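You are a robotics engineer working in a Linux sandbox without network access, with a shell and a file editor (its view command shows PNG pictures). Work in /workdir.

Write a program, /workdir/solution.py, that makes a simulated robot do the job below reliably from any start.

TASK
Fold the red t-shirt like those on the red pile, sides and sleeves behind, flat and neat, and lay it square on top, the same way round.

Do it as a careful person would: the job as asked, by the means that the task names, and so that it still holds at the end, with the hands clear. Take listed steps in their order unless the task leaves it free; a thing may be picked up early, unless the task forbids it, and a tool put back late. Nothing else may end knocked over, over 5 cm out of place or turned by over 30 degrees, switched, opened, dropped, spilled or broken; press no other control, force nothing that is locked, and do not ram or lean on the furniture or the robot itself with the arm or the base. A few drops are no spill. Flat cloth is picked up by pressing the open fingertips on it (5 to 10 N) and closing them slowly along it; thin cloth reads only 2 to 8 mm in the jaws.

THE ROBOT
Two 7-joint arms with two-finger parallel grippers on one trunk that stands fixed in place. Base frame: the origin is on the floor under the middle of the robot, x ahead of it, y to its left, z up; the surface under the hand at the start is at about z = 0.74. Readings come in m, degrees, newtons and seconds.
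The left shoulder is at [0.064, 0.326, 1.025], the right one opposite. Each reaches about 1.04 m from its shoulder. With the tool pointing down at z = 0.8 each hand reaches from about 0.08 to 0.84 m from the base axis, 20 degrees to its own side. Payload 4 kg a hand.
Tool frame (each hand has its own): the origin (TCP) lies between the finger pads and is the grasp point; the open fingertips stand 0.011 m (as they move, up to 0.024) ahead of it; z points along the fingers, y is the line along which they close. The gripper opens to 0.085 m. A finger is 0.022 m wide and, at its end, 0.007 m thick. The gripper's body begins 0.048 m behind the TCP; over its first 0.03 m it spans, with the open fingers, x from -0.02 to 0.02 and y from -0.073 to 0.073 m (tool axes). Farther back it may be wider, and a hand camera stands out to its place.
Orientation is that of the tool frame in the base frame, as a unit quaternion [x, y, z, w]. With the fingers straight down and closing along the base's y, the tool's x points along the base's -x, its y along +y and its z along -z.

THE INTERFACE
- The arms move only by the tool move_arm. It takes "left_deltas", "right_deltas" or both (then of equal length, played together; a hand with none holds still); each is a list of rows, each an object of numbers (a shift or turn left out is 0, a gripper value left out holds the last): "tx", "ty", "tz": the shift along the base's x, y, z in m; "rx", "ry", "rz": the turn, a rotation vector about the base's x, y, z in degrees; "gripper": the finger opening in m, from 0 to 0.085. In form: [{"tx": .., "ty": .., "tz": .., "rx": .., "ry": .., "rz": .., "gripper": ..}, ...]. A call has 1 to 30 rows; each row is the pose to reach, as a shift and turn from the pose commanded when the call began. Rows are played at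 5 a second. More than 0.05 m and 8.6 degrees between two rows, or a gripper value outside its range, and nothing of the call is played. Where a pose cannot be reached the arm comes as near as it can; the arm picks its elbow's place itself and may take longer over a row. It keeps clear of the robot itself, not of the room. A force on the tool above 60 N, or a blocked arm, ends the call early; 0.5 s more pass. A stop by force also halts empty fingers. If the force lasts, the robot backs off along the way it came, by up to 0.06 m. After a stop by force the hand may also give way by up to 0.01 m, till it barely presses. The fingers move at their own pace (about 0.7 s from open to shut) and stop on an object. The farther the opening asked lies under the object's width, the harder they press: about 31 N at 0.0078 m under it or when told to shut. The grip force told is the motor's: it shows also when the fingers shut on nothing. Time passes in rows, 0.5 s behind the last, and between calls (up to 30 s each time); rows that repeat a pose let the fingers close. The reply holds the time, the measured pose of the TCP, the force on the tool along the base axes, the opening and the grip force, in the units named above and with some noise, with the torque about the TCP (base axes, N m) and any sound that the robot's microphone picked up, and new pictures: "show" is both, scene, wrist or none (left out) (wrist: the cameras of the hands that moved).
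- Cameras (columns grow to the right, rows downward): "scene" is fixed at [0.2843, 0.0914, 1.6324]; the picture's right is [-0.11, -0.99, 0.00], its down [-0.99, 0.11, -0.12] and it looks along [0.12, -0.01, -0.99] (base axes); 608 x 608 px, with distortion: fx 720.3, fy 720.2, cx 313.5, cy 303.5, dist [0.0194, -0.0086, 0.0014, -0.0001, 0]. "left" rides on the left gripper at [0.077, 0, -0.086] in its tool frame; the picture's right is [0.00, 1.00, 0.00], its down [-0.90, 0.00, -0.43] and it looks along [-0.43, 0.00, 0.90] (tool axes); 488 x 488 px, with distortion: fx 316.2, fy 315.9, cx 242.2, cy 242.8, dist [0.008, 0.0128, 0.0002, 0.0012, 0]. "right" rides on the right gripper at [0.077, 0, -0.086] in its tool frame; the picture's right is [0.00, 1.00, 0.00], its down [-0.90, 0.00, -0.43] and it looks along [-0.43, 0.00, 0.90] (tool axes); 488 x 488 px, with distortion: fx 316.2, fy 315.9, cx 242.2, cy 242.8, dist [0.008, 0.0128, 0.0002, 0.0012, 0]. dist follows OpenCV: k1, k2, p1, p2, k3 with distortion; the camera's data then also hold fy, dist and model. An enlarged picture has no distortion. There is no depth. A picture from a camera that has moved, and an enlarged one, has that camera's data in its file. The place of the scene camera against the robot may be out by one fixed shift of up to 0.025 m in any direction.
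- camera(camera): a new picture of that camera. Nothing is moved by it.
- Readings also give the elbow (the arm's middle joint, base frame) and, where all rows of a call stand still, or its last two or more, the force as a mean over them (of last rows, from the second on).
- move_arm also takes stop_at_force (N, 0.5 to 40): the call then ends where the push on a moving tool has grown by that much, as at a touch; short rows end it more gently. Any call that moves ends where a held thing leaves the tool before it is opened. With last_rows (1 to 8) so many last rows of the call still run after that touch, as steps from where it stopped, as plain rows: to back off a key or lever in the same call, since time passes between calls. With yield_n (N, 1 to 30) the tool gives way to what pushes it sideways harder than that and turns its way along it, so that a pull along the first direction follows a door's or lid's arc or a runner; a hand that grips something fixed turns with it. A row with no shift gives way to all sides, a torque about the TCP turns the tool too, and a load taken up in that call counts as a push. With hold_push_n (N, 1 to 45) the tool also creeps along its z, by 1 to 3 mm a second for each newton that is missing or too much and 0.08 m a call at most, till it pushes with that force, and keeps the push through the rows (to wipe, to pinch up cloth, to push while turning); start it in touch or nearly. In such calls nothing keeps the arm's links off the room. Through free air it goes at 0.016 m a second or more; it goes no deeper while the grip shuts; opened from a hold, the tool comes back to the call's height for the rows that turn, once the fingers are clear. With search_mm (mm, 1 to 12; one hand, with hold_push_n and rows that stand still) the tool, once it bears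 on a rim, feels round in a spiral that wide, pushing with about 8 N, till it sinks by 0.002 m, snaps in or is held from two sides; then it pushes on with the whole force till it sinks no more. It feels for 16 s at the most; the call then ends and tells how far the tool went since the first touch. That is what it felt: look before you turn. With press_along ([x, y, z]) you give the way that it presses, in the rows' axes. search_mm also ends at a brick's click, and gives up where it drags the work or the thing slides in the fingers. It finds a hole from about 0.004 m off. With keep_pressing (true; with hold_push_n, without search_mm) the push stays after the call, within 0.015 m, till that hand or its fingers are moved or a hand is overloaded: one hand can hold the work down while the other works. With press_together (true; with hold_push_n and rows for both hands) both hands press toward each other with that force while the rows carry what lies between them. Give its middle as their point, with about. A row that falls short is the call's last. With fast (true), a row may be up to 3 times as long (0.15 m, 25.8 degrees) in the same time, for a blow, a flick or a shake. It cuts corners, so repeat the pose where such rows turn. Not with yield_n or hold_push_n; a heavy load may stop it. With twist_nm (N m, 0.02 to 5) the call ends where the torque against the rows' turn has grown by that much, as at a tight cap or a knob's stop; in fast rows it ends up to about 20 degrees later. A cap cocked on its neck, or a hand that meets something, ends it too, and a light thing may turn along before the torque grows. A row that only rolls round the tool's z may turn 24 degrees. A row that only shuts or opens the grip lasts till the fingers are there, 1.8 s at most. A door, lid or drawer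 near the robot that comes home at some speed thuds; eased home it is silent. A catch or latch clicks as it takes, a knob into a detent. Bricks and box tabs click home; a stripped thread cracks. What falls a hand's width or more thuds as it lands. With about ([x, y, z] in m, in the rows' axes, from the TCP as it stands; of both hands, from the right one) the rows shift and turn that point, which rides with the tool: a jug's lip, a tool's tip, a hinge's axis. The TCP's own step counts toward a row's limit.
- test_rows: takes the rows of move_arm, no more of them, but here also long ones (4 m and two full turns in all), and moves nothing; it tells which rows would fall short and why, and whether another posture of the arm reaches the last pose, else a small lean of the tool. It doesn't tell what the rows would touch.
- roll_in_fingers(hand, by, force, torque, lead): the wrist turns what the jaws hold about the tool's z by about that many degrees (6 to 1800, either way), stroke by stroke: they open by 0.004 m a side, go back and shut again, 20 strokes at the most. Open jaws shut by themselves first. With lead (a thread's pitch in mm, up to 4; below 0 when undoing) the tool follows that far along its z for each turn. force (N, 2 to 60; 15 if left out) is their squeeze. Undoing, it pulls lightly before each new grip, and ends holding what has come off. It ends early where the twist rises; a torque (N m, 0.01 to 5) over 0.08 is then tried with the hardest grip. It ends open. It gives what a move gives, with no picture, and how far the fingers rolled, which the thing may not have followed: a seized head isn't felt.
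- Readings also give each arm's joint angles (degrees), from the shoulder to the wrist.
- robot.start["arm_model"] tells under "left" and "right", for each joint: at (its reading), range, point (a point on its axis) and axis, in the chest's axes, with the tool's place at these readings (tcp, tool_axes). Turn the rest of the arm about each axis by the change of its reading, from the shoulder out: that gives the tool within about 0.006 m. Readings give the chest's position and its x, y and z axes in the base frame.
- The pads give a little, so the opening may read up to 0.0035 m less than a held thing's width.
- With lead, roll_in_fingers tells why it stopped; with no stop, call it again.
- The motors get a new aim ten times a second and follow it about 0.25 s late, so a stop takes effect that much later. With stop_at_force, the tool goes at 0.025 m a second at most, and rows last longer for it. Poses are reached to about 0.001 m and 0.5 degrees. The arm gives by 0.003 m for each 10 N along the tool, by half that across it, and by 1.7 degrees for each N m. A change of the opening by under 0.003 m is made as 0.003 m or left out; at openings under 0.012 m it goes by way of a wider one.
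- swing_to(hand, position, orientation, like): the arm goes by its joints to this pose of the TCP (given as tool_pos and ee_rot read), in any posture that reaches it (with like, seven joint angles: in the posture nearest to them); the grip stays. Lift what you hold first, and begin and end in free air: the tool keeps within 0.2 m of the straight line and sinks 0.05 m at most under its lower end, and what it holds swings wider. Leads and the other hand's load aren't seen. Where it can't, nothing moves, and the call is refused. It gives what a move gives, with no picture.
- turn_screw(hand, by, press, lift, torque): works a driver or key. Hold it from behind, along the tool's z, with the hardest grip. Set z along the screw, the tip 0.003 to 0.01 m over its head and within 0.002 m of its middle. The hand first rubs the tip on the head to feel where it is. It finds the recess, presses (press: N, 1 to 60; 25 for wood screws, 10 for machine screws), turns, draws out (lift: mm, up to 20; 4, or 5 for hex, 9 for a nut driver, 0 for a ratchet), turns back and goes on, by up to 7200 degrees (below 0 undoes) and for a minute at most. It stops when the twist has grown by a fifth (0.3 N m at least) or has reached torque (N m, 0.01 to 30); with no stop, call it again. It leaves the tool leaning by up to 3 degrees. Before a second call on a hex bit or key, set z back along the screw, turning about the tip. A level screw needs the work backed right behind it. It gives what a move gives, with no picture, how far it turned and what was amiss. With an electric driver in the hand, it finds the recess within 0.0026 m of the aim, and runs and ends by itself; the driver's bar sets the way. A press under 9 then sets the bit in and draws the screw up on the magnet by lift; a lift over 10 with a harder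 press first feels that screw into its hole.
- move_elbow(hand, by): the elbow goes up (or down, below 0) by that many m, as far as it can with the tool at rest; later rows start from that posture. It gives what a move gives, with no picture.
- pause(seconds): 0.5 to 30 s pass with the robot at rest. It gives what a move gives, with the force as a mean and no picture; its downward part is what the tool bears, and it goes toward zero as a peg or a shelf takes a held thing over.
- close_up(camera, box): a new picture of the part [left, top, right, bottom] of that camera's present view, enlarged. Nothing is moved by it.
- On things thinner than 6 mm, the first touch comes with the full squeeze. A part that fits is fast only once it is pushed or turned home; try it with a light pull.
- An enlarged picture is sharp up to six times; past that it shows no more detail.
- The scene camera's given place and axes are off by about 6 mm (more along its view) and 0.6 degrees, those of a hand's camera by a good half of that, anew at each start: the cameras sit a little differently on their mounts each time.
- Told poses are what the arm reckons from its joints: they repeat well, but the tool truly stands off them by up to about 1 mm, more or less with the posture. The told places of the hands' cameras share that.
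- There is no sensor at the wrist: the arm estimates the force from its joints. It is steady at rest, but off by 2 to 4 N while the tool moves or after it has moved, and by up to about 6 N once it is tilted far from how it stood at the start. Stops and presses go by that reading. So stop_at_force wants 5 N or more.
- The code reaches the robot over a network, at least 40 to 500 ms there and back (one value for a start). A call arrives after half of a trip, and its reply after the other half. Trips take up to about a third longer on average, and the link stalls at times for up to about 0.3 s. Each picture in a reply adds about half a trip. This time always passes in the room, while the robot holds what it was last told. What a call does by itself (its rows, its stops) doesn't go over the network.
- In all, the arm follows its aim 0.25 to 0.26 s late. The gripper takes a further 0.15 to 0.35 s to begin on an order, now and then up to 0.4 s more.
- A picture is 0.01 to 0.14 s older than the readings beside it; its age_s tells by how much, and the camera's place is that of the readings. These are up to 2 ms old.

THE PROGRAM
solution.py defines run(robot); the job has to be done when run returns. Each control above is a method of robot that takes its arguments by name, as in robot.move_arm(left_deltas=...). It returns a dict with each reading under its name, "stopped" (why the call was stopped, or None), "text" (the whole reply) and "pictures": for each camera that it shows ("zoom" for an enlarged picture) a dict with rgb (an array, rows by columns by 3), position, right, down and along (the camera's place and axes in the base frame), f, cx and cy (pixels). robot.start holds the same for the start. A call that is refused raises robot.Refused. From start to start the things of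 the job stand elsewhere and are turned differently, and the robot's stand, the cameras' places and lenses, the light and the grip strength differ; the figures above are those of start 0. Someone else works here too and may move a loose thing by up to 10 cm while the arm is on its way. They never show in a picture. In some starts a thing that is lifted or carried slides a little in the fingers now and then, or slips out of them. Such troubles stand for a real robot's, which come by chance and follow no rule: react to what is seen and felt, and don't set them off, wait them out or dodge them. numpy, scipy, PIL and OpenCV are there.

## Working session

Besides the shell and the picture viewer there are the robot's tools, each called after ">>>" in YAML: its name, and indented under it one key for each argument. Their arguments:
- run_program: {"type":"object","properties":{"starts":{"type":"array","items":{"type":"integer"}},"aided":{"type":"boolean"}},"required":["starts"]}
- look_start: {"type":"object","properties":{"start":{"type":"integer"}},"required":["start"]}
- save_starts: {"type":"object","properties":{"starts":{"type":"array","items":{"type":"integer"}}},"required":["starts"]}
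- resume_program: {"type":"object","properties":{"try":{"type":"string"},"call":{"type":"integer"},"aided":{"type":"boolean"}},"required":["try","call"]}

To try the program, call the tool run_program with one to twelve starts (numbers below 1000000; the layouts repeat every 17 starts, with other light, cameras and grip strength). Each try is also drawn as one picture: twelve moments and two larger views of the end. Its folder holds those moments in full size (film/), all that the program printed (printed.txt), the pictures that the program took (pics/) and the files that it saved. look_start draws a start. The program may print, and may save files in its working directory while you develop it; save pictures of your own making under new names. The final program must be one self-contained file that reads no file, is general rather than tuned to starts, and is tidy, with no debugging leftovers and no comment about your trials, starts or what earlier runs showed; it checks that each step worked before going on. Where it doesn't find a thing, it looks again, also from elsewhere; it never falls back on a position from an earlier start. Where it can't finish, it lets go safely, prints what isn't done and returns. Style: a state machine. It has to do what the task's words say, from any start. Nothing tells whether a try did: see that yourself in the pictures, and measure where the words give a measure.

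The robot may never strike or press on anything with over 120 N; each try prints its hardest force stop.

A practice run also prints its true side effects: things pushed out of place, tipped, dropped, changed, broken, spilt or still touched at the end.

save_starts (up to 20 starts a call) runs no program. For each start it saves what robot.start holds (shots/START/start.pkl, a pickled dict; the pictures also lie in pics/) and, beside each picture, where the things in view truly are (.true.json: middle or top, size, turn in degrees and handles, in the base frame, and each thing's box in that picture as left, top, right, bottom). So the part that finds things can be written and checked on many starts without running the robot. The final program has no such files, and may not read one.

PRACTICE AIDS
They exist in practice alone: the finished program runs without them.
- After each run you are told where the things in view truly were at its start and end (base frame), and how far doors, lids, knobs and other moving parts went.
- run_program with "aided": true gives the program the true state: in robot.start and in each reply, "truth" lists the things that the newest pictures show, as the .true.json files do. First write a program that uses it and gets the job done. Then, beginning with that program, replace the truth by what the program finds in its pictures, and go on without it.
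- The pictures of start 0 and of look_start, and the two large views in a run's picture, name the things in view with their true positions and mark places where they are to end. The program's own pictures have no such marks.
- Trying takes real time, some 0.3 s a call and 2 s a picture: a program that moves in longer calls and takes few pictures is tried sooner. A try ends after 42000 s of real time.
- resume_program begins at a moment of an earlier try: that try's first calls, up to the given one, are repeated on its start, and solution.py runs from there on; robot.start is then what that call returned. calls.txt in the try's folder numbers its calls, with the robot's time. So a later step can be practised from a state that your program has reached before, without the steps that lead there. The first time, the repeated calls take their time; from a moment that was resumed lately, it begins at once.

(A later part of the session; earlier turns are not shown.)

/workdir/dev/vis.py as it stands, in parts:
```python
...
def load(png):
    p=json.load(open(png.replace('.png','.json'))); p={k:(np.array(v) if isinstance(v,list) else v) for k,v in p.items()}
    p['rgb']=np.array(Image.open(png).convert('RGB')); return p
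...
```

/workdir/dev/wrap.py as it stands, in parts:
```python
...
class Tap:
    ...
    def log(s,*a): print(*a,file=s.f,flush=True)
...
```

>>> run_program:
  starts: [1,5,11,0,3,8,12,6,13,9,4,2]
  aided: true

```text
start 1: the program ran to its end; ended at 60 s after 13 calls; force stops 0; side effects: none; picture: runs/013_start1/film.png
truly, at the start (base frame, m): red t-shirt middle [0.609, 0.198, 0.781], its own corners (two of the hem, then the upper outer ends) [[0.485, 0.27, 0.742], [0.613, 0.217, 0.741], [0.508, 0.141, 0.743], [0.558, 0.29, 0.741]], the middle of its top edge [0.744, 0.159, 0.749], 13% lying open; folded red t-shirt middle [0.704, -0.206, 0.769], turned -108.0 degrees
truly, at the end (base frame, m): red t-shirt middle [0.609, 0.198, 0.781], its own corners (two of the hem, then the upper outer ends) [[0.485, 0.27, 0.742], [0.613, 0.217, 0.741], [0.508, 0.141, 0.743], [0.558, 0.29, 0.741]], the middle of its top edge [0.744, 0.159, 0.749], 13% lying open
half a hand fell short
zlay a hand fell short

start 5: the program ran to its end; ended at 59 s after 15 calls; force stops 0; side effects: none; picture: runs/013_start5/film.png
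truly, at the start (base frame, m): red t-shirt middle [0.486, 0.143, 0.781], its own corners (two of the hem, then the upper outer ends) [[0.352, 0.193, 0.742], [0.487, 0.162, 0.741], [0.397, 0.07, 0.743], [0.421, 0.225, 0.741]], the middle of its top edge [0.626, 0.127, 0.749], 13% lying open; folded red t-shirt middle [0.488, -0.279, 0.769], turned -97.0 degrees; folded red t-shirt middle [0.491, -0.291, 0.749], turned -100.0 degrees
truly, at the end (base frame, m): red t-shirt middle [0.486, 0.143, 0.781], its own corners (two of the hem, then the upper outer ends) [[0.352, 0.193, 0.742], [0.487, 0.162, 0.741], [0.397, 0.07, 0.743], [0.421, 0.225, 0.741]], the middle of its top edge [0.626, 0.127, 0.749], 13% lying open; folded red t-shirt middle [0.488, -0.279, 0.769], turned -97.0 degrees; folded red t-shirt middle [0.491, -0.291, 0.749], turned -100.0 degrees

start 11: the program ran to its end; ended at 57 s after 15 calls; force stops 0; side effects: none; picture: runs/013_start11/film.png
truly, at the start (base frame, m): red t-shirt middle [0.451, 0.17, 0.781], its own corners (two of the hem, then the upper outer ends) [[0.335, 0.254, 0.742], [0.457, 0.188, 0.741], [0.346, 0.123, 0.743], [0.409, 0.267, 0.741]], the middle of its top edge [0.583, 0.119, 0.749], 13% lying open; folded red t-shirt middle [0.488, -0.253, 0.769], turned -106.0 degrees; folded red t-shirt middle [0.488, -0.254, 0.749], turned -108.0 degrees
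truly, at the end (base frame, m): red t-shirt middle [0.45, 0.173, 0.779], its own corners (two of the hem, then the upper outer ends) [[0.334, 0.254, 0.742], [0.457, 0.188, 0.741], [0.346, 0.123, 0.742], [0.409, 0.267, 0.741]], the middle of its top edge [0.583, 0.119, 0.75], 13% lying open; folded red t-shirt middle [0.488, -0.253, 0.769], turned -106.0 degrees; folded red t-shirt middle [0.488, -0.254, 0.749], turned -108.0 degrees

start 0: the program ran to its end; ended at 81 s after 19 calls; force stops 0; side effects: none; picture: runs/013_start0/film.png
truly, at the start (base frame, m): red t-shirt middle [0.426, 0.16, 0.781], its own corners (two of the hem, then the upper outer ends) [[0.292, 0.21, 0.742], [0.427, 0.179, 0.741], [0.337, 0.086, 0.743], [0.36, 0.242, 0.741]], the middle of its top edge [0.567, 0.145, 0.749], 13% lying open
truly, at the end (base frame, m): red t-shirt middle [0.423, 0.173, 0.777], its own corners (two of the hem, then the upper outer ends) [[0.288, 0.217, 0.742], [0.426, 0.183, 0.741], [0.337, 0.086, 0.743], [0.358, 0.247, 0.741]], the middle of its top edge [0.568, 0.145, 0.75], 13% lying open; folded red t-shirt middle [0.557, -0.382, 0.769], turned -88.0 degrees; folded red t-shirt middle [0.56, -0.383, 0.749], turned -89.0 degrees

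start 3: the program ran to its end; ended at 76 s after 19 calls; force stops 0; side effects: none; picture: runs/013_start3/film.png
truly, at the start (base frame, m): red t-shirt middle [0.41, 0.039, 0.781], its own corners (two of the hem, then the upper outer ends) [[0.268, 0.024, 0.742], [0.403, 0.056, 0.741], [0.363, -0.066, 0.743], [0.315, 0.083, 0.741]], the middle of its top edge [0.543, 0.087, 0.749], 13% lying open; folded red t-shirt middle [0.536, -0.39, 0.769], turned -96.0 degrees; folded red t-shirt middle [0.54, -0.403, 0.749], turned -99.0 degrees
truly, at the end (base frame, m): red t-shirt middle [0.407, 0.049, 0.779], its own corners (two of the hem, then the upper outer ends) [[0.266, 0.025, 0.742], [0.401, 0.057, 0.741], [0.363, -0.066, 0.745], [0.314, 0.085, 0.741]], the middle of its top edge [0.544, 0.089, 0.75], 13% lying open; folded red t-shirt middle [0.533, -0.384, 0.769], turned -94.0 degrees; folded red t-shirt middle [0.537, -0.391, 0.749], turned -96.0 degrees

start 8: the program ran to its end; ended at 82 s after 19 calls; force stops 0; side effects: none; picture: runs/013_start8/film.png
truly, at the start (base frame, m): red t-shirt middle [0.546, 0.017, 0.781], its own corners (two of the hem, then the upper outer ends) [[0.439, 0.112, 0.742], [0.554, 0.034, 0.741], [0.436, -0.02, 0.743], [0.514, 0.117, 0.741]], the middle of its top edge [0.671, -0.049, 0.749], 13% lying open; folded red t-shirt middle [0.584, -0.385, 0.769], turned -92.0 degrees; folded red t-shirt middle [0.589, -0.396, 0.749], turned -94.0 degrees
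truly, at the end (base frame, m): red t-shirt middle [0.546, 0.016, 0.781], its own corners (two of the hem, then the upper outer ends) [[0.439, 0.112, 0.742], [0.554, 0.033, 0.741], [0.436, -0.022, 0.743], [0.514, 0.117, 0.741]], the middle of its top edge [0.671, -0.049, 0.749], 13% lying open; folded red t-shirt middle [0.579, -0.376, 0.769], turned -91.0 degrees

start 12: the program ran to its end; ended at 62 s after 15 calls; force stops 0; side effects: none; picture: runs/013_start12/film.png
truly, at the start (base frame, m): red t-shirt middle [0.391, -0.118, 0.781], its own corners (two of the hem, then the upper outer ends) [[0.248, -0.122, 0.742], [0.384, -0.1, 0.741], [0.336, -0.22, 0.743], [0.299, -0.067, 0.741]], the middle of its top edge [0.526, -0.08, 0.749], 13% lying open; folded red t-shirt middle [0.487, -0.45, 0.769], turned -80.0 degrees; folded red t-shirt middle [0.491, -0.449, 0.749], turned -83.0 degrees
truly, at the end (base frame, m): red t-shirt middle [0.387, -0.109, 0.779], its own corners (two of the hem, then the upper outer ends) [[0.245, -0.12, 0.742], [0.384, -0.1, 0.741], [0.336, -0.22, 0.745], [0.298, -0.065, 0.741]], the middle of its top edge [0.527, -0.079, 0.75], 13% lying open; folded red t-shirt middle [0.487, -0.45, 0.769], turned -80.0 degrees; folded red t-shirt middle [0.491, -0.449, 0.749], turned -83.0 degrees

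start 6: the program ran to its end; ended at 63 s after 14 calls; force stops 0; side effects: none; picture: runs/013_start6/film.png
truly, at the start (base frame, m): red t-shirt middle [0.549, 0.065, 0.781], its own corners (two of the hem, then the upper outer ends) [[0.42, 0.127, 0.742], [0.552, 0.084, 0.741], [0.453, 0.0, 0.743], [0.491, 0.153, 0.741]], the middle of its top edge [0.687, 0.037, 0.749], 13% lying open; folded red t-shirt middle [0.657, -0.333, 0.769], turned -110.0 degrees; folded red t-shirt middle [0.656, -0.333, 0.749], turned -112.0 degrees
truly, at the end (base frame, m): red t-shirt middle [0.549, 0.065, 0.781], its own corners (two of the hem, then the upper outer ends) [[0.42, 0.127, 0.742], [0.552, 0.084, 0.741], [0.453, 0.0, 0.743], [0.491, 0.153, 0.741]], the middle of its top edge [0.687, 0.037, 0.749], 13% lying open
zlay a hand fell short

start 13: the program ran to its end; ended at 63 s after 15 calls; force stops 0; side effects: none; picture: runs/013_start13/film.png
truly, at the start (base frame, m): red t-shirt middle [0.424, -0.223, 0.781], its own corners (two of the hem, then the upper outer ends) [[0.28, -0.219, 0.742], [0.418, -0.205, 0.741], [0.362, -0.321, 0.743], [0.335, -0.166, 0.741]], the middle of its top edge [0.561, -0.193, 0.749], 13% lying open; folded red t-shirt middle [0.497, -0.558, 0.769], turned -96.0 degrees; folded red t-shirt middle [0.501, -0.572, 0.749], turned -98.0 degrees
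truly, at the end (base frame, m): red t-shirt middle [0.424, -0.223, 0.781], its own corners (two of the hem, then the upper outer ends) [[0.28, -0.219, 0.742], [0.418, -0.205, 0.741], [0.362, -0.321, 0.743], [0.335, -0.166, 0.741]], the middle of its top edge [0.561, -0.193, 0.749], 13% lying open; folded red t-shirt middle [0.497, -0.558, 0.769], turned -96.0 degrees; folded red t-shirt middle [0.501, -0.572, 0.749], turned -98.0 degrees

start 9: the program ran to its end; ended at 86 s after 20 calls; force stops 0; side effects: none; picture: runs/013_start9/film.png
truly, at the start (base frame, m): red t-shirt middle [0.499, -0.104, 0.781], its own corners (two of the hem, then the upper outer ends) [[0.355, -0.098, 0.742], [0.493, -0.086, 0.741], [0.436, -0.201, 0.743], [0.411, -0.046, 0.741]], the middle of its top edge [0.637, -0.076, 0.749], 13% lying open
truly, at the end (base frame, m): red t-shirt middle [0.499, -0.105, 0.78], its own corners (two of the hem, then the upper outer ends) [[0.355, -0.098, 0.742], [0.494, -0.086, 0.741], [0.436, -0.202, 0.743], [0.411, -0.046, 0.741]], the middle of its top edge [0.637, -0.076, 0.749], 13% lying open; folded red t-shirt middle [0.519, -0.53, 0.769], turned -95.0 degrees; folded red t-shirt middle [0.523, -0.539, 0.749], turned -97.0 degrees

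start 4: the program ran to its end; ended at 48 s after 14 calls; force stops 0; side effects: none; picture: runs/013_start4/film.png
truly, at the start (base frame, m): red t-shirt middle [0.413, -0.352, 0.781], its own corners (two of the hem, then the upper outer ends) [[0.275, -0.313, 0.742], [0.412, -0.333, 0.741], [0.33, -0.433, 0.743], [0.34, -0.276, 0.741]], the middle of its top edge [0.554, -0.356, 0.749], 13% lying open; folded red t-shirt middle [0.491, -0.733, 0.769], turned -97.0 degrees; folded red t-shirt middle [0.494, -0.744, 0.749], turned -100.0 degrees
truly, at the end (base frame, m): red t-shirt middle [0.413, -0.352, 0.781], its own corners (two of the hem, then the upper outer ends) [[0.275, -0.313, 0.742], [0.412, -0.333, 0.741], [0.33, -0.433, 0.743], [0.34, -0.276, 0.741]], the middle of its top edge [0.554, -0.356, 0.749], 13% lying open
half the cloth lies out of reach

start 2: the program ran to its end; ended at 68 s after 18 calls; force stops 0; side effects: none; picture: runs/013_start2/film.png
truly, at the start (base frame, m): red t-shirt middle [0.509, -0.376, 0.781], its own corners (two of the hem, then the upper outer ends) [[0.381, -0.311, 0.742], [0.512, -0.357, 0.741], [0.412, -0.439, 0.743], [0.452, -0.287, 0.741]], the middle of its top edge [0.646, -0.407, 0.749], 13% lying open; folded red t-shirt middle [0.589, -0.77, 0.769], turned -73.0 degrees; folded red t-shirt middle [0.593, -0.776, 0.749], turned -75.0 degrees
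truly, at the end (base frame, m): red t-shirt middle [0.509, -0.377, 0.78], its own corners (two of the hem, then the upper outer ends) [[0.381, -0.311, 0.742], [0.512, -0.358, 0.742], [0.412, -0.441, 0.743], [0.452, -0.287, 0.741]], the middle of its top edge [0.646, -0.407, 0.75], 13% lying open; folded red t-shirt middle [0.587, -0.764, 0.769], turned -71.0 degrees; folded red t-shirt middle [0.591, -0.768, 0.749], turned -73.0 degrees
half the cloth lies out of reach
```

```bash
cd /workdir; for k in 1 6 9 4 2; do echo "--- $k"; sed -n '/== half/,$p' runs/013_start$k/log.txt | grep -v '   T ' | cut -c1-330; done
```

```text
--- 1
== half
   half plan 0.263
6 27.0s/85 move9 l[0.8568,0.3712,0.838] w19.5 F[0.2,-1.0,-0.2] g0 J[-9,72,-32,26,32,68,-4] r[0.4164,0.3262,0.8657] w20.1 F[-0.3,0.6,-2.0] g0 J[70,62,6,41,11,66,-60]  right hand out of reach, approached as far as the arm can: row 9 (row 9: the arm would meet the other arm; short by 0.058 m and 2.0 degrees)
SETBACK a hand fell short
7 31.4s/97 swin0 l[0.3897,0.3297,1.1904] w19.5 F[1.7,-0.9,1.1] g0 J[-20,-4,-17,85,-2,89,2] 
8 36.9s/111 swin0 r[0.3599,-0.6498,1.1903] w20.1 F[-0.3,-0.2,-2.0] g0 J[-10,12,50,70,-11,92,11] 
== fetch
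9 39.8s/119 move5 l[0.39,0.3299,1.1897] w85.3 F[1.0,0.0,0.2] g0 J[-20,-4,-17,85,-2,89,3] r[0.6632,-0.219,1.1904] w85.3 F[-0.7,-0.6,-1.2] g0 J[18,37,25,30,-18,101,6] 
   pile [ 0.703 -0.21 ] -108.3
goal [ 0.702 -0.21 ] [ 0.702 -0.21 ]
== zlay
10 43.0s/126 move8 l[0.7043,0.402,0.8363] w20.1 F[1.3,0.7,0.2] g0 J[0,58,16,53,-15,71,-96] r[0.4404,0.3092,0.8371] w20.5 F[0.1,0.0,-1.4] g0 J[65,69,20,27,-15,78,-37] 
11 48.0s/141 move18 l[0.8736,0.0202,1.3095] w20.1 F[0.1,1.9,1.9] g0 J[20,44,-4,26,4,44,-101] r[0.5981,0.071,1.3094] w20.5 F[-0.8,-1.3,-1.6] g0 J[44,31,25,27,-19,86,-44]  left hand out of reach, approached as far as the arm can: row 15 (row 15: the arm would meet the other arm; short by 0.042 m and 6.0 degrees) right hand out of 
SETBACK a hand fell short
12 55.0s/162 swin0 l[0.3905,0.33,1.1898] w20.1 F[0.7,-0.4,0.5] g0 J[-13,-4,-12,85,-1,89,2] 
13 59.5s/175 swin0 r[0.3601,-0.6504,1.1897] w20.5 F[0.3,-1.1,-1.2] g0 J[-11,12,49,71,-11,91,10] 
== back
--- 6
== half
   half plan 0.131
6 28.6s/89 move8 l[0.9041,0.226,0.8384] w19.6 F[-0.7,0.5,-1.2] g0 J[176,-82,96,27,91,69,-24] r[0.445,0.2268,0.8358] w20.0 F[0.7,-0.4,1.1] g0 J[56,62,2,41,-2,77,-54] 
7 33.1s/102 move19 l[0.6782,0.4531,1.2407] w19.6 F[-0.1,1.0,1.1] g0 J[151,-46,87,28,76,108,-109] r[0.8016,-0.0044,1.24] w20.0 F[0.9,1.3,-0.1] g0 J[20,44,-14,24,13,64,78] 
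8 37.1s/113 move11 l[0.3513,0.358,0.8445] w19.6 F[-1.2,1.1,0.1] g0 J[118,-50,94,133,61,62,-167] r[0.4712,-0.0844,0.8443] w20.0 F[0.4,0.2,1.1] g0 J[21,37,-15,96,12,49,64] 
9 39.0s/120 move6 l[0.3521,0.357,0.9452] w34.8 F[-1.0,0.3,-0.1] g0 J[107,-38,81,123,41,70,-150] r[0.4705,-0.0847,0.9457] w35.2 F[0.7,-0.4,0.4] g0 J[20,29,-17,88,9,64,66] 
== fetch
10 41.5s/129 move8 l[0.3901,0.3301,1.19] w85.2 F[0.1,0.7,-1.1] g0 J[124,-45,46,87,48,117,-60] r[0.6592,-0.3336,1.1904] w85.2 F[0.2,0.8,0.4] g0 J[2,38,9,26,-6,105,2] 
   pile [ 0.66  -0.333] -110.0
goal [ 0.658 -0.323] [ 0.646 -0.264]
== zlay
11 45.2s/139 move9 l[0.6751,0.351,0.8358] w20.0 F[-0.6,0.1,-0.4] g0 J[150,-73,101,65,70,88,-48] r[0.4132,0.28,0.8362] w20.4 F[-0.3,0.2,1.0] g0 J[60,69,0,27,0,84,-45] 
12 48.6s/152 move18 l[0.755,0.1575,1.2692] w20.0 F[-0.8,1.0,-0.5] g0 J[176,-46,95,29,72,88,-30] r[0.4776,0.1422,1.2739] w20.4 F[-0.1,-0.4,0.0] g0 J[49,32,1,26,-1,95,-46]  left hand out of reach, approached as far as the arm can: row 10 (row 10: joint 1 at its end (1 is at the shoulder); short by 0.008 m and 1.0 degrees)
SETBACK a hand fell short
13 58.6s/176 swin0 l[0.3898,0.3301,1.1899] w20.0 F[-1.4,-1.0,-0.7] g0 J[-12,-4,-10,85,-1,89,2] 
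14 63.0s/190 swin0 r[0.3608,-0.6506,1.1897] w20.4 F[0.4,0.3,0.4] g0 J[-11,12,49,71,-11,91,10] 
== back
--- 9
== half
   half plan 0.005
6 29.2s/94 move10 l[0.9116,0.179,0.8396] w19.5 F[-1.2,1.3,-0.4] g0 J[6,76,-39,24,50,57,-24] r[0.4537,0.1795,0.8367] w19.5 F[0.7,-0.3,-0.4] g0 J[50,57,-5,54,5,69,-55] 
7 34.4s/113 move20 l[0.642,0.4054,1.2396] w19.5 F[1.1,-0.2,-1.7] g0 J[-16,36,-37,25,27,106,-120] r[0.876,-0.005,1.2402] w19.5 F[0.1,0.2,-1.8] g0 J[17,49,-24,26,25,47,90] 
8 38.6s/155 move11 l[0.3518,0.2297,0.8439] w19.5 F[0.2,-0.7,0.8] g0 J[-9,24,-36,127,25,35,-165] r[0.5783,-0.166,0.8438] w19.5 F[1.2,-0.4,0.0] g0 J[3,46,-26,81,22,58,86] 
9 40.8s/195 move6 l[0.351,0.2298,0.9459] w35.5 F[-0.4,0.7,-0.6] g0 J[-11,10,-34,118,7,54,-146] r[0.5773,-0.1678,0.9455] w34.7 F[-0.2,-0.1,-1.6] g0 J[2,39,-29,74,19,71,89] 
== fetch
10 44.5s/212 move11 l[0.3894,0.3296,1.1894] w85.1 F[-0.5,0.8,-2.0] g0 J[11,-5,9,86,1,89,-1] r[0.5209,-0.5405,1.1901] w85.1 F[0.9,0.1,-0.8] g0 J[-22,20,5,56,-2,94,1] 
   pile [ 0.52 -0.54] -97.2
goal [ 0.512 -0.451] [ 0.502 -0.352]
11 51.4s/235 move24 l[0.3904,0.3306,1.1904] w85.1 F[-0.5,-0.6,-0.7] g0 J[10,-5,9,86,1,89,-1] r[0.5294,-0.6381,0.8941] w85.1 F[0.9,-0.4,-0.3] g0 J[-22,42,21,75,-15,65,-53] 
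12 53.6s/242 move6 l[0.3899,0.3299,1.1895] w85.1 F[-0.6,1.5,-0.9] g0 J[10,-5,10,86,1,89,-1] r[0.5115,-0.452,1.1912] w85.1 F[1.4,0.1,-0.4] g0 J[-13,15,4,64,-1,92,1] 
   pile [ 0.506 -0.446] -95.2
== zlay
13 57.7s/253 move10 l[0.6735,0.3111,0.8374] w20.3 F[-1.0,0.7,0.4] g0 J[2,52,2,64,-2,64,60] r[0.4229,0.1662,0.8374] w20.0 F[0.8,0.3,-0.1] g0 J[41,56,-29,62,25,68,51] 
14 63.0s/268 move18 l[0.6759,-0.1737,1.3088] w20.3 F[-0.7,-2.6,0.0] g0 J[38,39,-5,26,5,62,57] r[0.3784,-0.1326,1.3075] w20.0 F[0.0,-0.4,-0.3] g0 J[12,4,-23,56,3,105,49] 
15 67.3s/278 move12 l[0.6294,-0.5157,1.1133] w20.3 F[-2.0,0.0,0.6] g0 J[56,71,-1,25,5,-3,38] r[0.3327,-0.4747,1.1072] w20.0 F[0.3,-0.5,0.3] g0 J[-17,-1,11,96,0,85,110] 
16 71.1s/288 move13 l[0.6637,-0.2368,0.8449] w20.3 F[-0.6,0.3,0.5] g0 J[42,70,-3,26,3,61,54] r[0.3751,-0.1978,0.8471] w20.0 F[1.3,0.5,-0.1] g0 J[14,23,-11,122,7,36,52] 
17 74.2s/296 move6 l[0.6489,-0.2252,0.9399] w45.1 F[-0.9,-1.2,0.9] g0 J[43,62,-3,27,3,67,54] r[0.3758,-0.1987,0.9472] w45.1 F[0.3,1.0,0.4] g0 J[11,12,-13,113,4,55,56] 
== back
18 82.1s/373 move30 l[0.39,0.3299,1.192] w85.1 F[-0.9,0.2,-0.9] g0 J[18,-5,16,86,2,90,-2] r[0.4935,-0.3502,0.8288] w85.1 F[0.0,0.3,-0.9] g0 J[49,51,58,104,-22,49,-82] 
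19 83.2s/377 move1 l[0.3899,0.3299,1.1894] w85.1 F[-1.2,1.8,-0.9] g0 J[18,-5,16,86,2,89,-2] r[0.4926,-0.3506,0.8995] w85.1 F[0.9,-0.7,0.1] g0 J[53,45,65,101,-18,58,-81] 
20 85.8s/385 move6 l[0.3904,0.3295,1.1904] w85.1 F[-0.6,0.9,-0.4] g0 J[18,-5,16,86,2,89,-2] r[0.5197,-0.5411,1.19] w85.1 F[0.0,-0.5,-0.3] g0 J[-26,20,-2,56,1,94,-1] 
   pile [ 0.516 -0.528] -95.1
--- 4
== half
   half plan 0.01
SETBACK the cloth lies out of reach
7 24.0s/80 swin0 l[0.3895,0.3306,1.1902] w85.2 F[-0.3,-1.1,0.7] g0 J[-11,-4,-9,85,-1,90,2] 
8 27.4s/90 swin0 r[0.3594,-0.65,1.1899] w85.2 F[-1.3,-2.1,0.4] g0 J[-10,12,50,71,-11,92,10] 
== fetch
9 28.8s/97 move2 l[0.3896,0.3303,1.1901] w85.2 F[-0.1,-1.2,0.3] g0 J[-11,-4,-9,85,-1,89,2] r[0.4902,-0.7313,1.1891] w85.2 F[-0.6,-0.6,-1.2] g0 J[-31,38,44,30,-30,108,10] 
   pile [ 0.491 -0.732] -98.0
goal [ 0.491 -0.701] [ 0.487 -0.361]
== zlay
10 32.7s/107 move9 l[0.5407,0.1665,0.8359] w20.0 F[-0.2,-0.9,-0.3] g0 J[6,42,-21,90,17,51,-4] r[0.4027,-0.0793,0.8375] w20.0 F[-2.1,-0.9,0.0] g0 J[42,31,9,108,-7,41,31] 
11 37.6s/121 move17 l[0.6606,-0.1821,1.3103] w20.0 F[-0.5,-0.8,0.5] g0 J[33,40,-31,26,28,63,50] r[0.3726,-0.1429,1.3094] w20.0 F[-3.5,0.9,-1.1] g0 J[44,1,14,58,-1,106,-38] 
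12 41.7s/132 move12 l[0.6159,-0.5246,1.1049] w20.0 F[-1.2,-0.8,1.0] g0 J[58,71,4,25,29,-3,8] r[0.3268,-0.4847,1.0949] w20.0 F[-1.3,-0.4,-0.7] g0 J[23,-3,51,100,3,82,20] 
13 45.9s/145 move13 l[0.6466,-0.2477,0.8485] w20.0 F[-0.3,-1.0,0.7] g0 J[40,71,-26,27,28,62,46] r[0.3691,-0.2085,0.8423] w20.0 F[-2.3,-1.7,1.9] g0 J[44,24,30,125,-20,36,-7] 
14 47.7s/151 move6 l[0.635,-0.2312,0.9435] w45.2 F[-1.2,-1.2,-1.1] g0 J[39,64,-27,25,26,71,47] r[0.3686,-0.2092,0.9423] w45.2 F[-2.4,0.1,-1.3] g0 J[51,11,36,117,-8,54,-19] 
== back
--- 2
== half
   half plan 0.063
SETBACK the cloth lies out of reach
7 28.1s/82 swin0 l[0.3905,0.3298,1.1901] w85.1 F[-1.6,-0.4,-1.0] g0 J[-16,-4,-14,85,-2,89,2] 
8 31.8s/93 swin0 r[0.3602,-0.6498,1.1897] w85.1 F[0.6,-2.0,0.4] g0 J[-10,12,50,71,-11,91,10] 
== fetch
9 33.6s/100 move2 l[0.39,0.3302,1.1902] w85.1 F[-1.4,-0.5,-0.5] g0 J[-16,-4,-14,85,-2,89,2] r[0.544,-0.7323,1.1894] w85.1 F[-2.1,-0.7,0.1] g0 J[-29,40,42,28,-31,102,9] 
   pile [ 0.591 -0.77 ] -72.7
goal [ 0.584 -0.7  ] [ 0.545 -0.333]
10 38.4s/115 move17 l[0.3902,0.3297,1.1902] w85.1 F[-2.3,-0.2,-0.4] g0 J[-16,-4,-14,85,-1,89,2] r[0.6029,-0.8819,0.8977] w85.1 F[-0.5,-0.2,0.5] g0 J[-35,66,45,29,-39,76,-18] 
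11 40.1s/124 move4 l[0.39,0.3301,1.1901] w85.1 F[-1.0,1.2,-0.4] g0 J[-16,-4,-14,85,-1,89,2] r[0.5515,-0.6773,1.1898] w85.1 F[-1.5,0.3,1.8] g0 J[-21,36,43,36,-29,100,11] 
   pile [ 0.575 -0.698] -70.1
== zlay
12 44.5s/134 move9 l[0.4272,0.1747,0.835] w19.6 F[-1.2,-0.6,1.0] g0 J[8,31,-20,112,16,39,-34] r[0.4039,-0.1067,0.8356] w19.6 F[-0.5,-0.1,-0.4] g0 J[38,30,7,111,-5,40,58] 
13 49.6s/145 move17 l[0.6301,-0.0988,1.3106] w19.6 F[-2.7,1.4,-1.2] g0 J[30,36,-30,24,25,80,31] r[0.3511,-0.1803,1.3093] w19.6 F[1.1,-1.6,0.4] g0 J[35,-4,7,62,0,106,-11] 
14 53.2s/155 move12 l[0.7264,-0.4299,1.1141] w19.6 F[-3.0,0.8,-0.5] g0 J[47,69,-10,25,37,5,-3] r[0.449,-0.5127,1.0957] w19.6 F[-0.2,-0.1,0.2] g0 J[1,18,38,79,-11,87,52] 
15 56.8s/165 move13 l[0.6447,-0.1622,0.8403] w19.6 F[-1.0,-1.0,0.5] g0 J[35,71,-27,26,27,75,27] r[0.3737,-0.241,0.8419] w19.6 F[-0.9,-0.7,-0.3] g0 J[34,22,24,126,-16,34,18] 
16 59.1s/171 move6 l[0.6364,-0.1573,0.9466] w44.9 F[-1.2,2.2,0.6] g0 J[35,63,-27,24,25,82,28] r[0.3735,-0.2425,0.9426] w45.5 F[-0.7,-0.6,0.1] g0 J[39,10,28,118,-6,53,8] 
== back
17 64.6s/231 move20 l[0.3896,0.3297,1.1899] w84.9 F[-1.4,0.4,-1.4] g0 J[-18,-4,-15,85,-2,89,2] r[0.5508,-0.5859,0.8978] w85.1 F[-1.8,-0.6,0.3] g0 J[12,38,47,99,-16,35,-35] 
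18 67.3s/243 move3 l[0.3905,0.3306,1.1897] w84.9 F[-1.1,-0.3,-1.6] g0 J[-18,-4,-15,85,-2,89,2] r[0.5437,-0.7328,1.1908] w85.1 F[-0.3,0.8,0.0] g0 J[-32,39,32,28,-23,101,6] 
   pile [ 0.588 -0.764] -70.8
```

View /workdir/runs/013_start9/film.png

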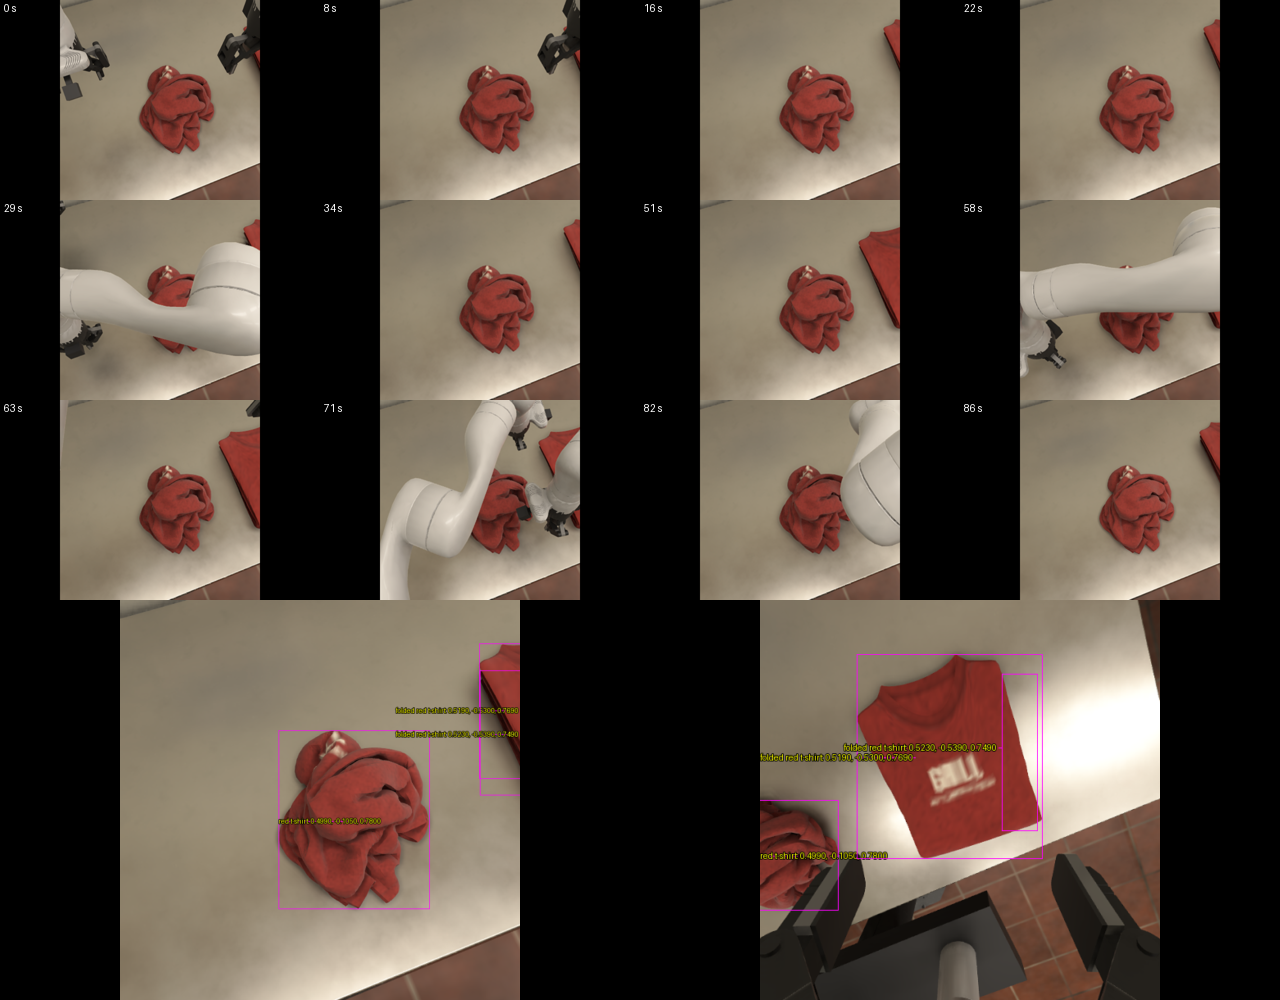

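```bash
cd /workdir; head -12 runs/013_start6/log.txt | grep -v '   T ' | cut -c1-300; for f in runs/013_start*/log.txt; do echo $f $(grep -E '^[0-9]+ ' $f | sed -n 2p | grep -o 'J\[[^]]*\]') $(grep -E '^[0-9]+ ' $f | sed -n 1p | grep -o 'J\[[^]]*\]') $(grep -E '^[0-9]+ ' $f | sed -n 5p | grep -o 'J\[[^]]*\]'); done; python3 - <<'EOF'
import pickle
st=pickle.load(open('/workdir/shots/0/start.pkl','rb'))
for h in('left','right'): print(st['arm_model'][h])
EOF
grep -h -B3 -A1 -E '== (take_fold|fold|take_side|lay_strip)' runs/010_start5/log.txt | cut -c1-250 | head -30; grep -E '^==|lane|pinch' runs/010_start5/log.txt | cut -c1-200
```

```text
== survey
1 7.8s/23 swin0 l[0.3997,0.3602,1.3004] w85.2 F[0.2,-0.2,0.0] g0 J[-7,-6,-1,68,-1,98,6] 
2 15.4s/44 swin0 r[0.4004,-0.36,1.3003] w85.2 F[1.1,1.9,-1.1] g0 J[-2,-6,3,68,0,98,5] 
3 16.3s/49 move1 l[0.3794,0.36,1.2999] w85.2 F[0.7,1.7,-0.2] g0 J[-7,-4,-2,64,0,106,6] r[0.3805,-0.3603,1.3005] w85.2 F[0.8,1.0,0.2] g0 J[-2,-3,3,64,0,106,6] 
4 18.2s/57 move3 l[0.6193,0.3604,1.3013] w85.2 F[1.3,0.8,-1.7] g0 J[-5,13,-2,55,0,77,3] r[0.6193,-0.3598,1.3005] w85.2 F[1.6,1.9,0.9] g0 J[-1,12,3,56,-1,77,3] 
5 20.5s/65 move3 l[0.3914,0.3296,1.1888] w85.2 F[-0.6,-0.2,0.2] g0 J[-4,-4,-4,86,0,89,1] r[0.6611,-0.3317,1.1894] w85.2 F[0.5,-0.3,0.8] g0 J[0,38,3,27,-2,104,1] 
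table [0.306 0.661] 0.0 0.772 pile [ 0.66  -0.333] -110.0 0.274 0.358 print 0.0077
   lane (1, 0.62, 0.6, 0.85) [0.876 0.226] 0 travel 0.6
== half
runs/013_start0/log.txt J[2,-6,6,68,1,98,5] J[-4,-6,1,68,0,98,6] J[-2,-5,-1,86,0,89,0] J[-3,19,8,58,-4,93,2]
runs/013_start1/log.txt J[-2,-6,3,68,0,98,5] J[-3,-6,2,68,0,98,5] J[-5,-5,-4,86,0,89,0] J[10,37,0,29,0,100,0]
runs/013_start11/log.txt J[-1,-6,3,68,1,98,5] J[-12,-6,-6,68,-1,98,6] J[-5,-5,-4,86,-1,88,1] J[8,10,-2,71,0,89,0]
runs/013_start12/log.txt J[0,-6,4,68,1,98,5] J[-6,-6,-1,68,0,98,6] J[-4,-5,-3,86,0,88,1] J[-9,11,10,69,-3,90,2]
runs/013_start13/log.txt J[1,-6,5,68,1,98,4] J[-3,-6,2,68,0,98,5] J[-5,-5,-4,85,0,89,1] J[-19,20,16,56,-7,95,4]
runs/013_start2/log.txt J[2,-6,6,68,1,98,4] J[-4,-6,2,68,0,98,6] J[-34,31,20,27,-14,103,4]
runs/013_start3/log.txt J[-4,-6,1,68,0,98,5] J[-9,-6,-3,68,0,98,6] J[-6,-4,-5,85,0,89,1] J[-3,16,8,62,-2,92,2]
runs/013_start4/log.txt J[3,-6,6,68,1,98,4] J[-5,-6,0,68,0,98,5] J[-36,28,24,32,-14,106,6]
runs/013_start5/log.txt J[4,-6,7,68,1,98,4] J[-3,-6,2,68,0,98,5] J[-5,-5,-4,86,-1,88,1] J[10,9,4,72,0,89,1]
runs/013_start6/log.txt J[-2,-6,3,68,0,98,5] J[-7,-6,-1,68,-1,98,6] J[-4,-4,-4,86,0,89,1] J[0,38,3,27,-2,104,1]
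runs/013_start8/log.txt J[-4,-6,1,68,0,98,5] J[-8,-6,-2,68,0,98,6] J[-5,-4,-4,85,0,89,0] J[-3,24,7,50,-4,96,2]
runs/013_start9/log.txt J[-1,-6,4,68,1,98,5] J[-9,-6,-3,68,0,98,6] J[-6,-4,-5,85,0,89,1] J[-18,21,13,56,-6,94,4]
{'at': [137.57, -44.0, 80.77, 85.48, 44.08, 99.57, 128.86], 'range': [[-175.0, 175.0], [-126.0, 126.0], [-175.0, 175.0], [2.0, 145.0], [-175.0, 175.0], [-117.0, 117.0], [-175.0, 175.0]], 'point': [[0.06, 0.33, -0.1284], [0.0636, 0.326, 0.0], [0.1758, 0.4199, 0.1513], [0.2797, 0.5162, 0.307], [0.4047, 0.3541, 0.3463], [0.4702, 0.2727, 0.3641], [0.4702, 0.2724, 0.1967]], 'axis': [[0.0, 0.0, -1.0], [0.6747, -0.7381, 0.0], [0.5128, 0.4687, 0.7193], [0.6323, 0.3606, -0.6857], [0.6194, -0.767, 0.1677], [0.778, 0.6283, 0.0], [0.001, -0.0012, -1.0]], 'slides': [False, False, False, False, False, False, False], 'tcp': [0.4704, 0.2723, 0.0546], 'tool_axes': [[-1.0, -0.0012, -0.001], [-0.0012, 1.0, -0.0012], [0.001, -0.0012, -1.0]]}
{'at': [20.4, 21.13, -17.35, 69.32, 6.17, 90.43, 143.36], 'range': [[-175.0, 175.0], [-126.0, 126.0], [-175.0, 175.0], [2.0, 145.0], [-175.0, 175.0], [-117.0, 117.0], [-175.0, 175.0]], 'point': [[0.06, -0.33, -0.1284], [0.0619, -0.335, 0.0], [0.1352, -0.3146, 0.1962], [0.2025, -0.283, 0.3931], [0.366, -0.1537, 0.3954], [0.451, -0.0904, 0.3962], [0.4509, -0.0902, 0.2287]], 'axis': [[0.0, 0.0, 1.0], [-0.3486, 0.9373, 0.0], [-0.3379, -0.1257, -0.9327], [-0.5935, 0.7977, 0.1075], [-0.8028, -0.5963, -0.0075], [-0.5963, 0.8028, 0.0], [0.0, 0.0, 1.0]], 'slides': [False, False, False, False, False, False, False], 'tcp': [0.4509, -0.0902, 0.0867], 'tool_axes': [[-1.0, 0.0006, 0.0], [0.0006, 1.0, 0.0], [0.0, 0.0, -1.0]]}
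      T neck[0.476,-0.048,0.742] own[[0.534,0.63,0.742],[0.413,0.6,0.741],[0.511,0.074,0.741],[0.404,0.095,0.745]] top0.766 open0.55
50 157.8s/5534 move6 l[0.5963,0.6042,0.8721] w34.8 F[-1.3,-0.6,-0.6] g0 J[-17,49,22,66,-18,68,-51] r[0.5891,-0.0125,0.8731] w34.8 F[0.2,0.1,-0.2] g0 J[28,50,-7,61,6,69,55] 
      T neck[0.475,-0.048,0.742] own[[0.53,0.628,0.742],[0.413,0.6,0.741],[0.511,0.074,0.741],[0.404,0.095,0.745]] top0.761 open0.56
== fold_in_half
51 160.7s/5543 move7 l[0.3917,0.3312,1.1914] w84.8 F[-0.4,3.8,-1.6] g0 J[3,-4,3,85,0,90,0] r[0.4868,-0.2797,1.19] w85.3 F[-0.9,-1.2,0.8] g0 J[17,9,14,71,-3,91,2] 
== survey
== take_corner
   pinch {'left': ([0.361, 0.183], -12)} {'opening': 0.032, 'thick': 0.008}
== take_opposite
   pinch {'right': ([0.439, -0.03], 54)} {'thick': 0.004}
== lay_diagonal
   lane (-1, 0.68, 0.56, 0.76) [0.301 0.277] 5 travel 0.55
== inspect
   pinch {'left': ([0.284, 0.618], -42), 'right': ([0.725, 0.216], 138)} {'opening': 0.04}
== lay_by_side
   lane (np.float64(1.0), 0.64, 0.53, 0.85) [0.811 0.275] 0 travel 0.53
== inspect
   pinch {'left': ([0.482, 0.546], -85), 'right': ([0.539, -0.059], 95)} {'opening': 0.04}
== lay_by_side
   lane (np.float64(-1.0), 0.64, 0.53, 0.85) [0.271 0.292] 0 travel 0.53
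== inspect
   pinch {'left': ([0.542, 0.605], -91), 'right': ([0.534, -0.012], 89)} {'opening': 0.04}
== tuck_second_side
== fold_in_half
   pinch {'left': ([0.59, 0.305], 179), 'right': ([0.34, 0.309], -1)} {'thick': 0.006, 'yaws': {'left': np.float64(179.1126099841227), 'right': np.float64(179.1126099841227)}}
== square_up
   pinch {'right': ([0.481, -0.395], 87)} {'thick': np.float64(0.052000000000000005)}
SETBACK the fingers pinched nothing
== square_up
   pinch {'right': ([0.325, -0.266], -3)} {'thick': np.float64(0.052000000000000005)}
== square_up
```

```bash
cd /workdir; python3 - <<'EOF'
import glob,re
for f in sorted(glob.glob('runs/0[01][0-9]_start*/log.txt')):
    prev={}
    for l in open(f):
        for h,p,J in re.findall(r' ([lr])\[([^\]]*)\] w[^J]*J\[([^\]]*)\]',l):
            J=list(map(int,J.split(',')))
            if (J[1]<-25 or abs(J[0])>110 or abs(J[2])>100) and h in prev and not prev[h][2]:
                print(f[5:-8],l.split()[0],l.split()[2],h,prev[h][:2],'->',p,J)
            prev[h]=(p,J,(J[1]<-25 or abs(J[0])>110 or abs(J[2])>100))
EOF
```

```text
010_start1 60 move6 l ('0.5802,-0.0349,0.919', [19, 58, -48, 49, 39, 85, -125]) -> 0.3902,0.3299,1.1899 [-72, 28, -116, 84, 33, 99, -37]
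013_start6 6 move8 l ('0.3914,0.3296,1.1888', [-4, -4, -4, 86, 0, 89, 1]) -> 0.9041,0.226,0.8384 [176, -82, 96, 27, 91, 69, -24]
```

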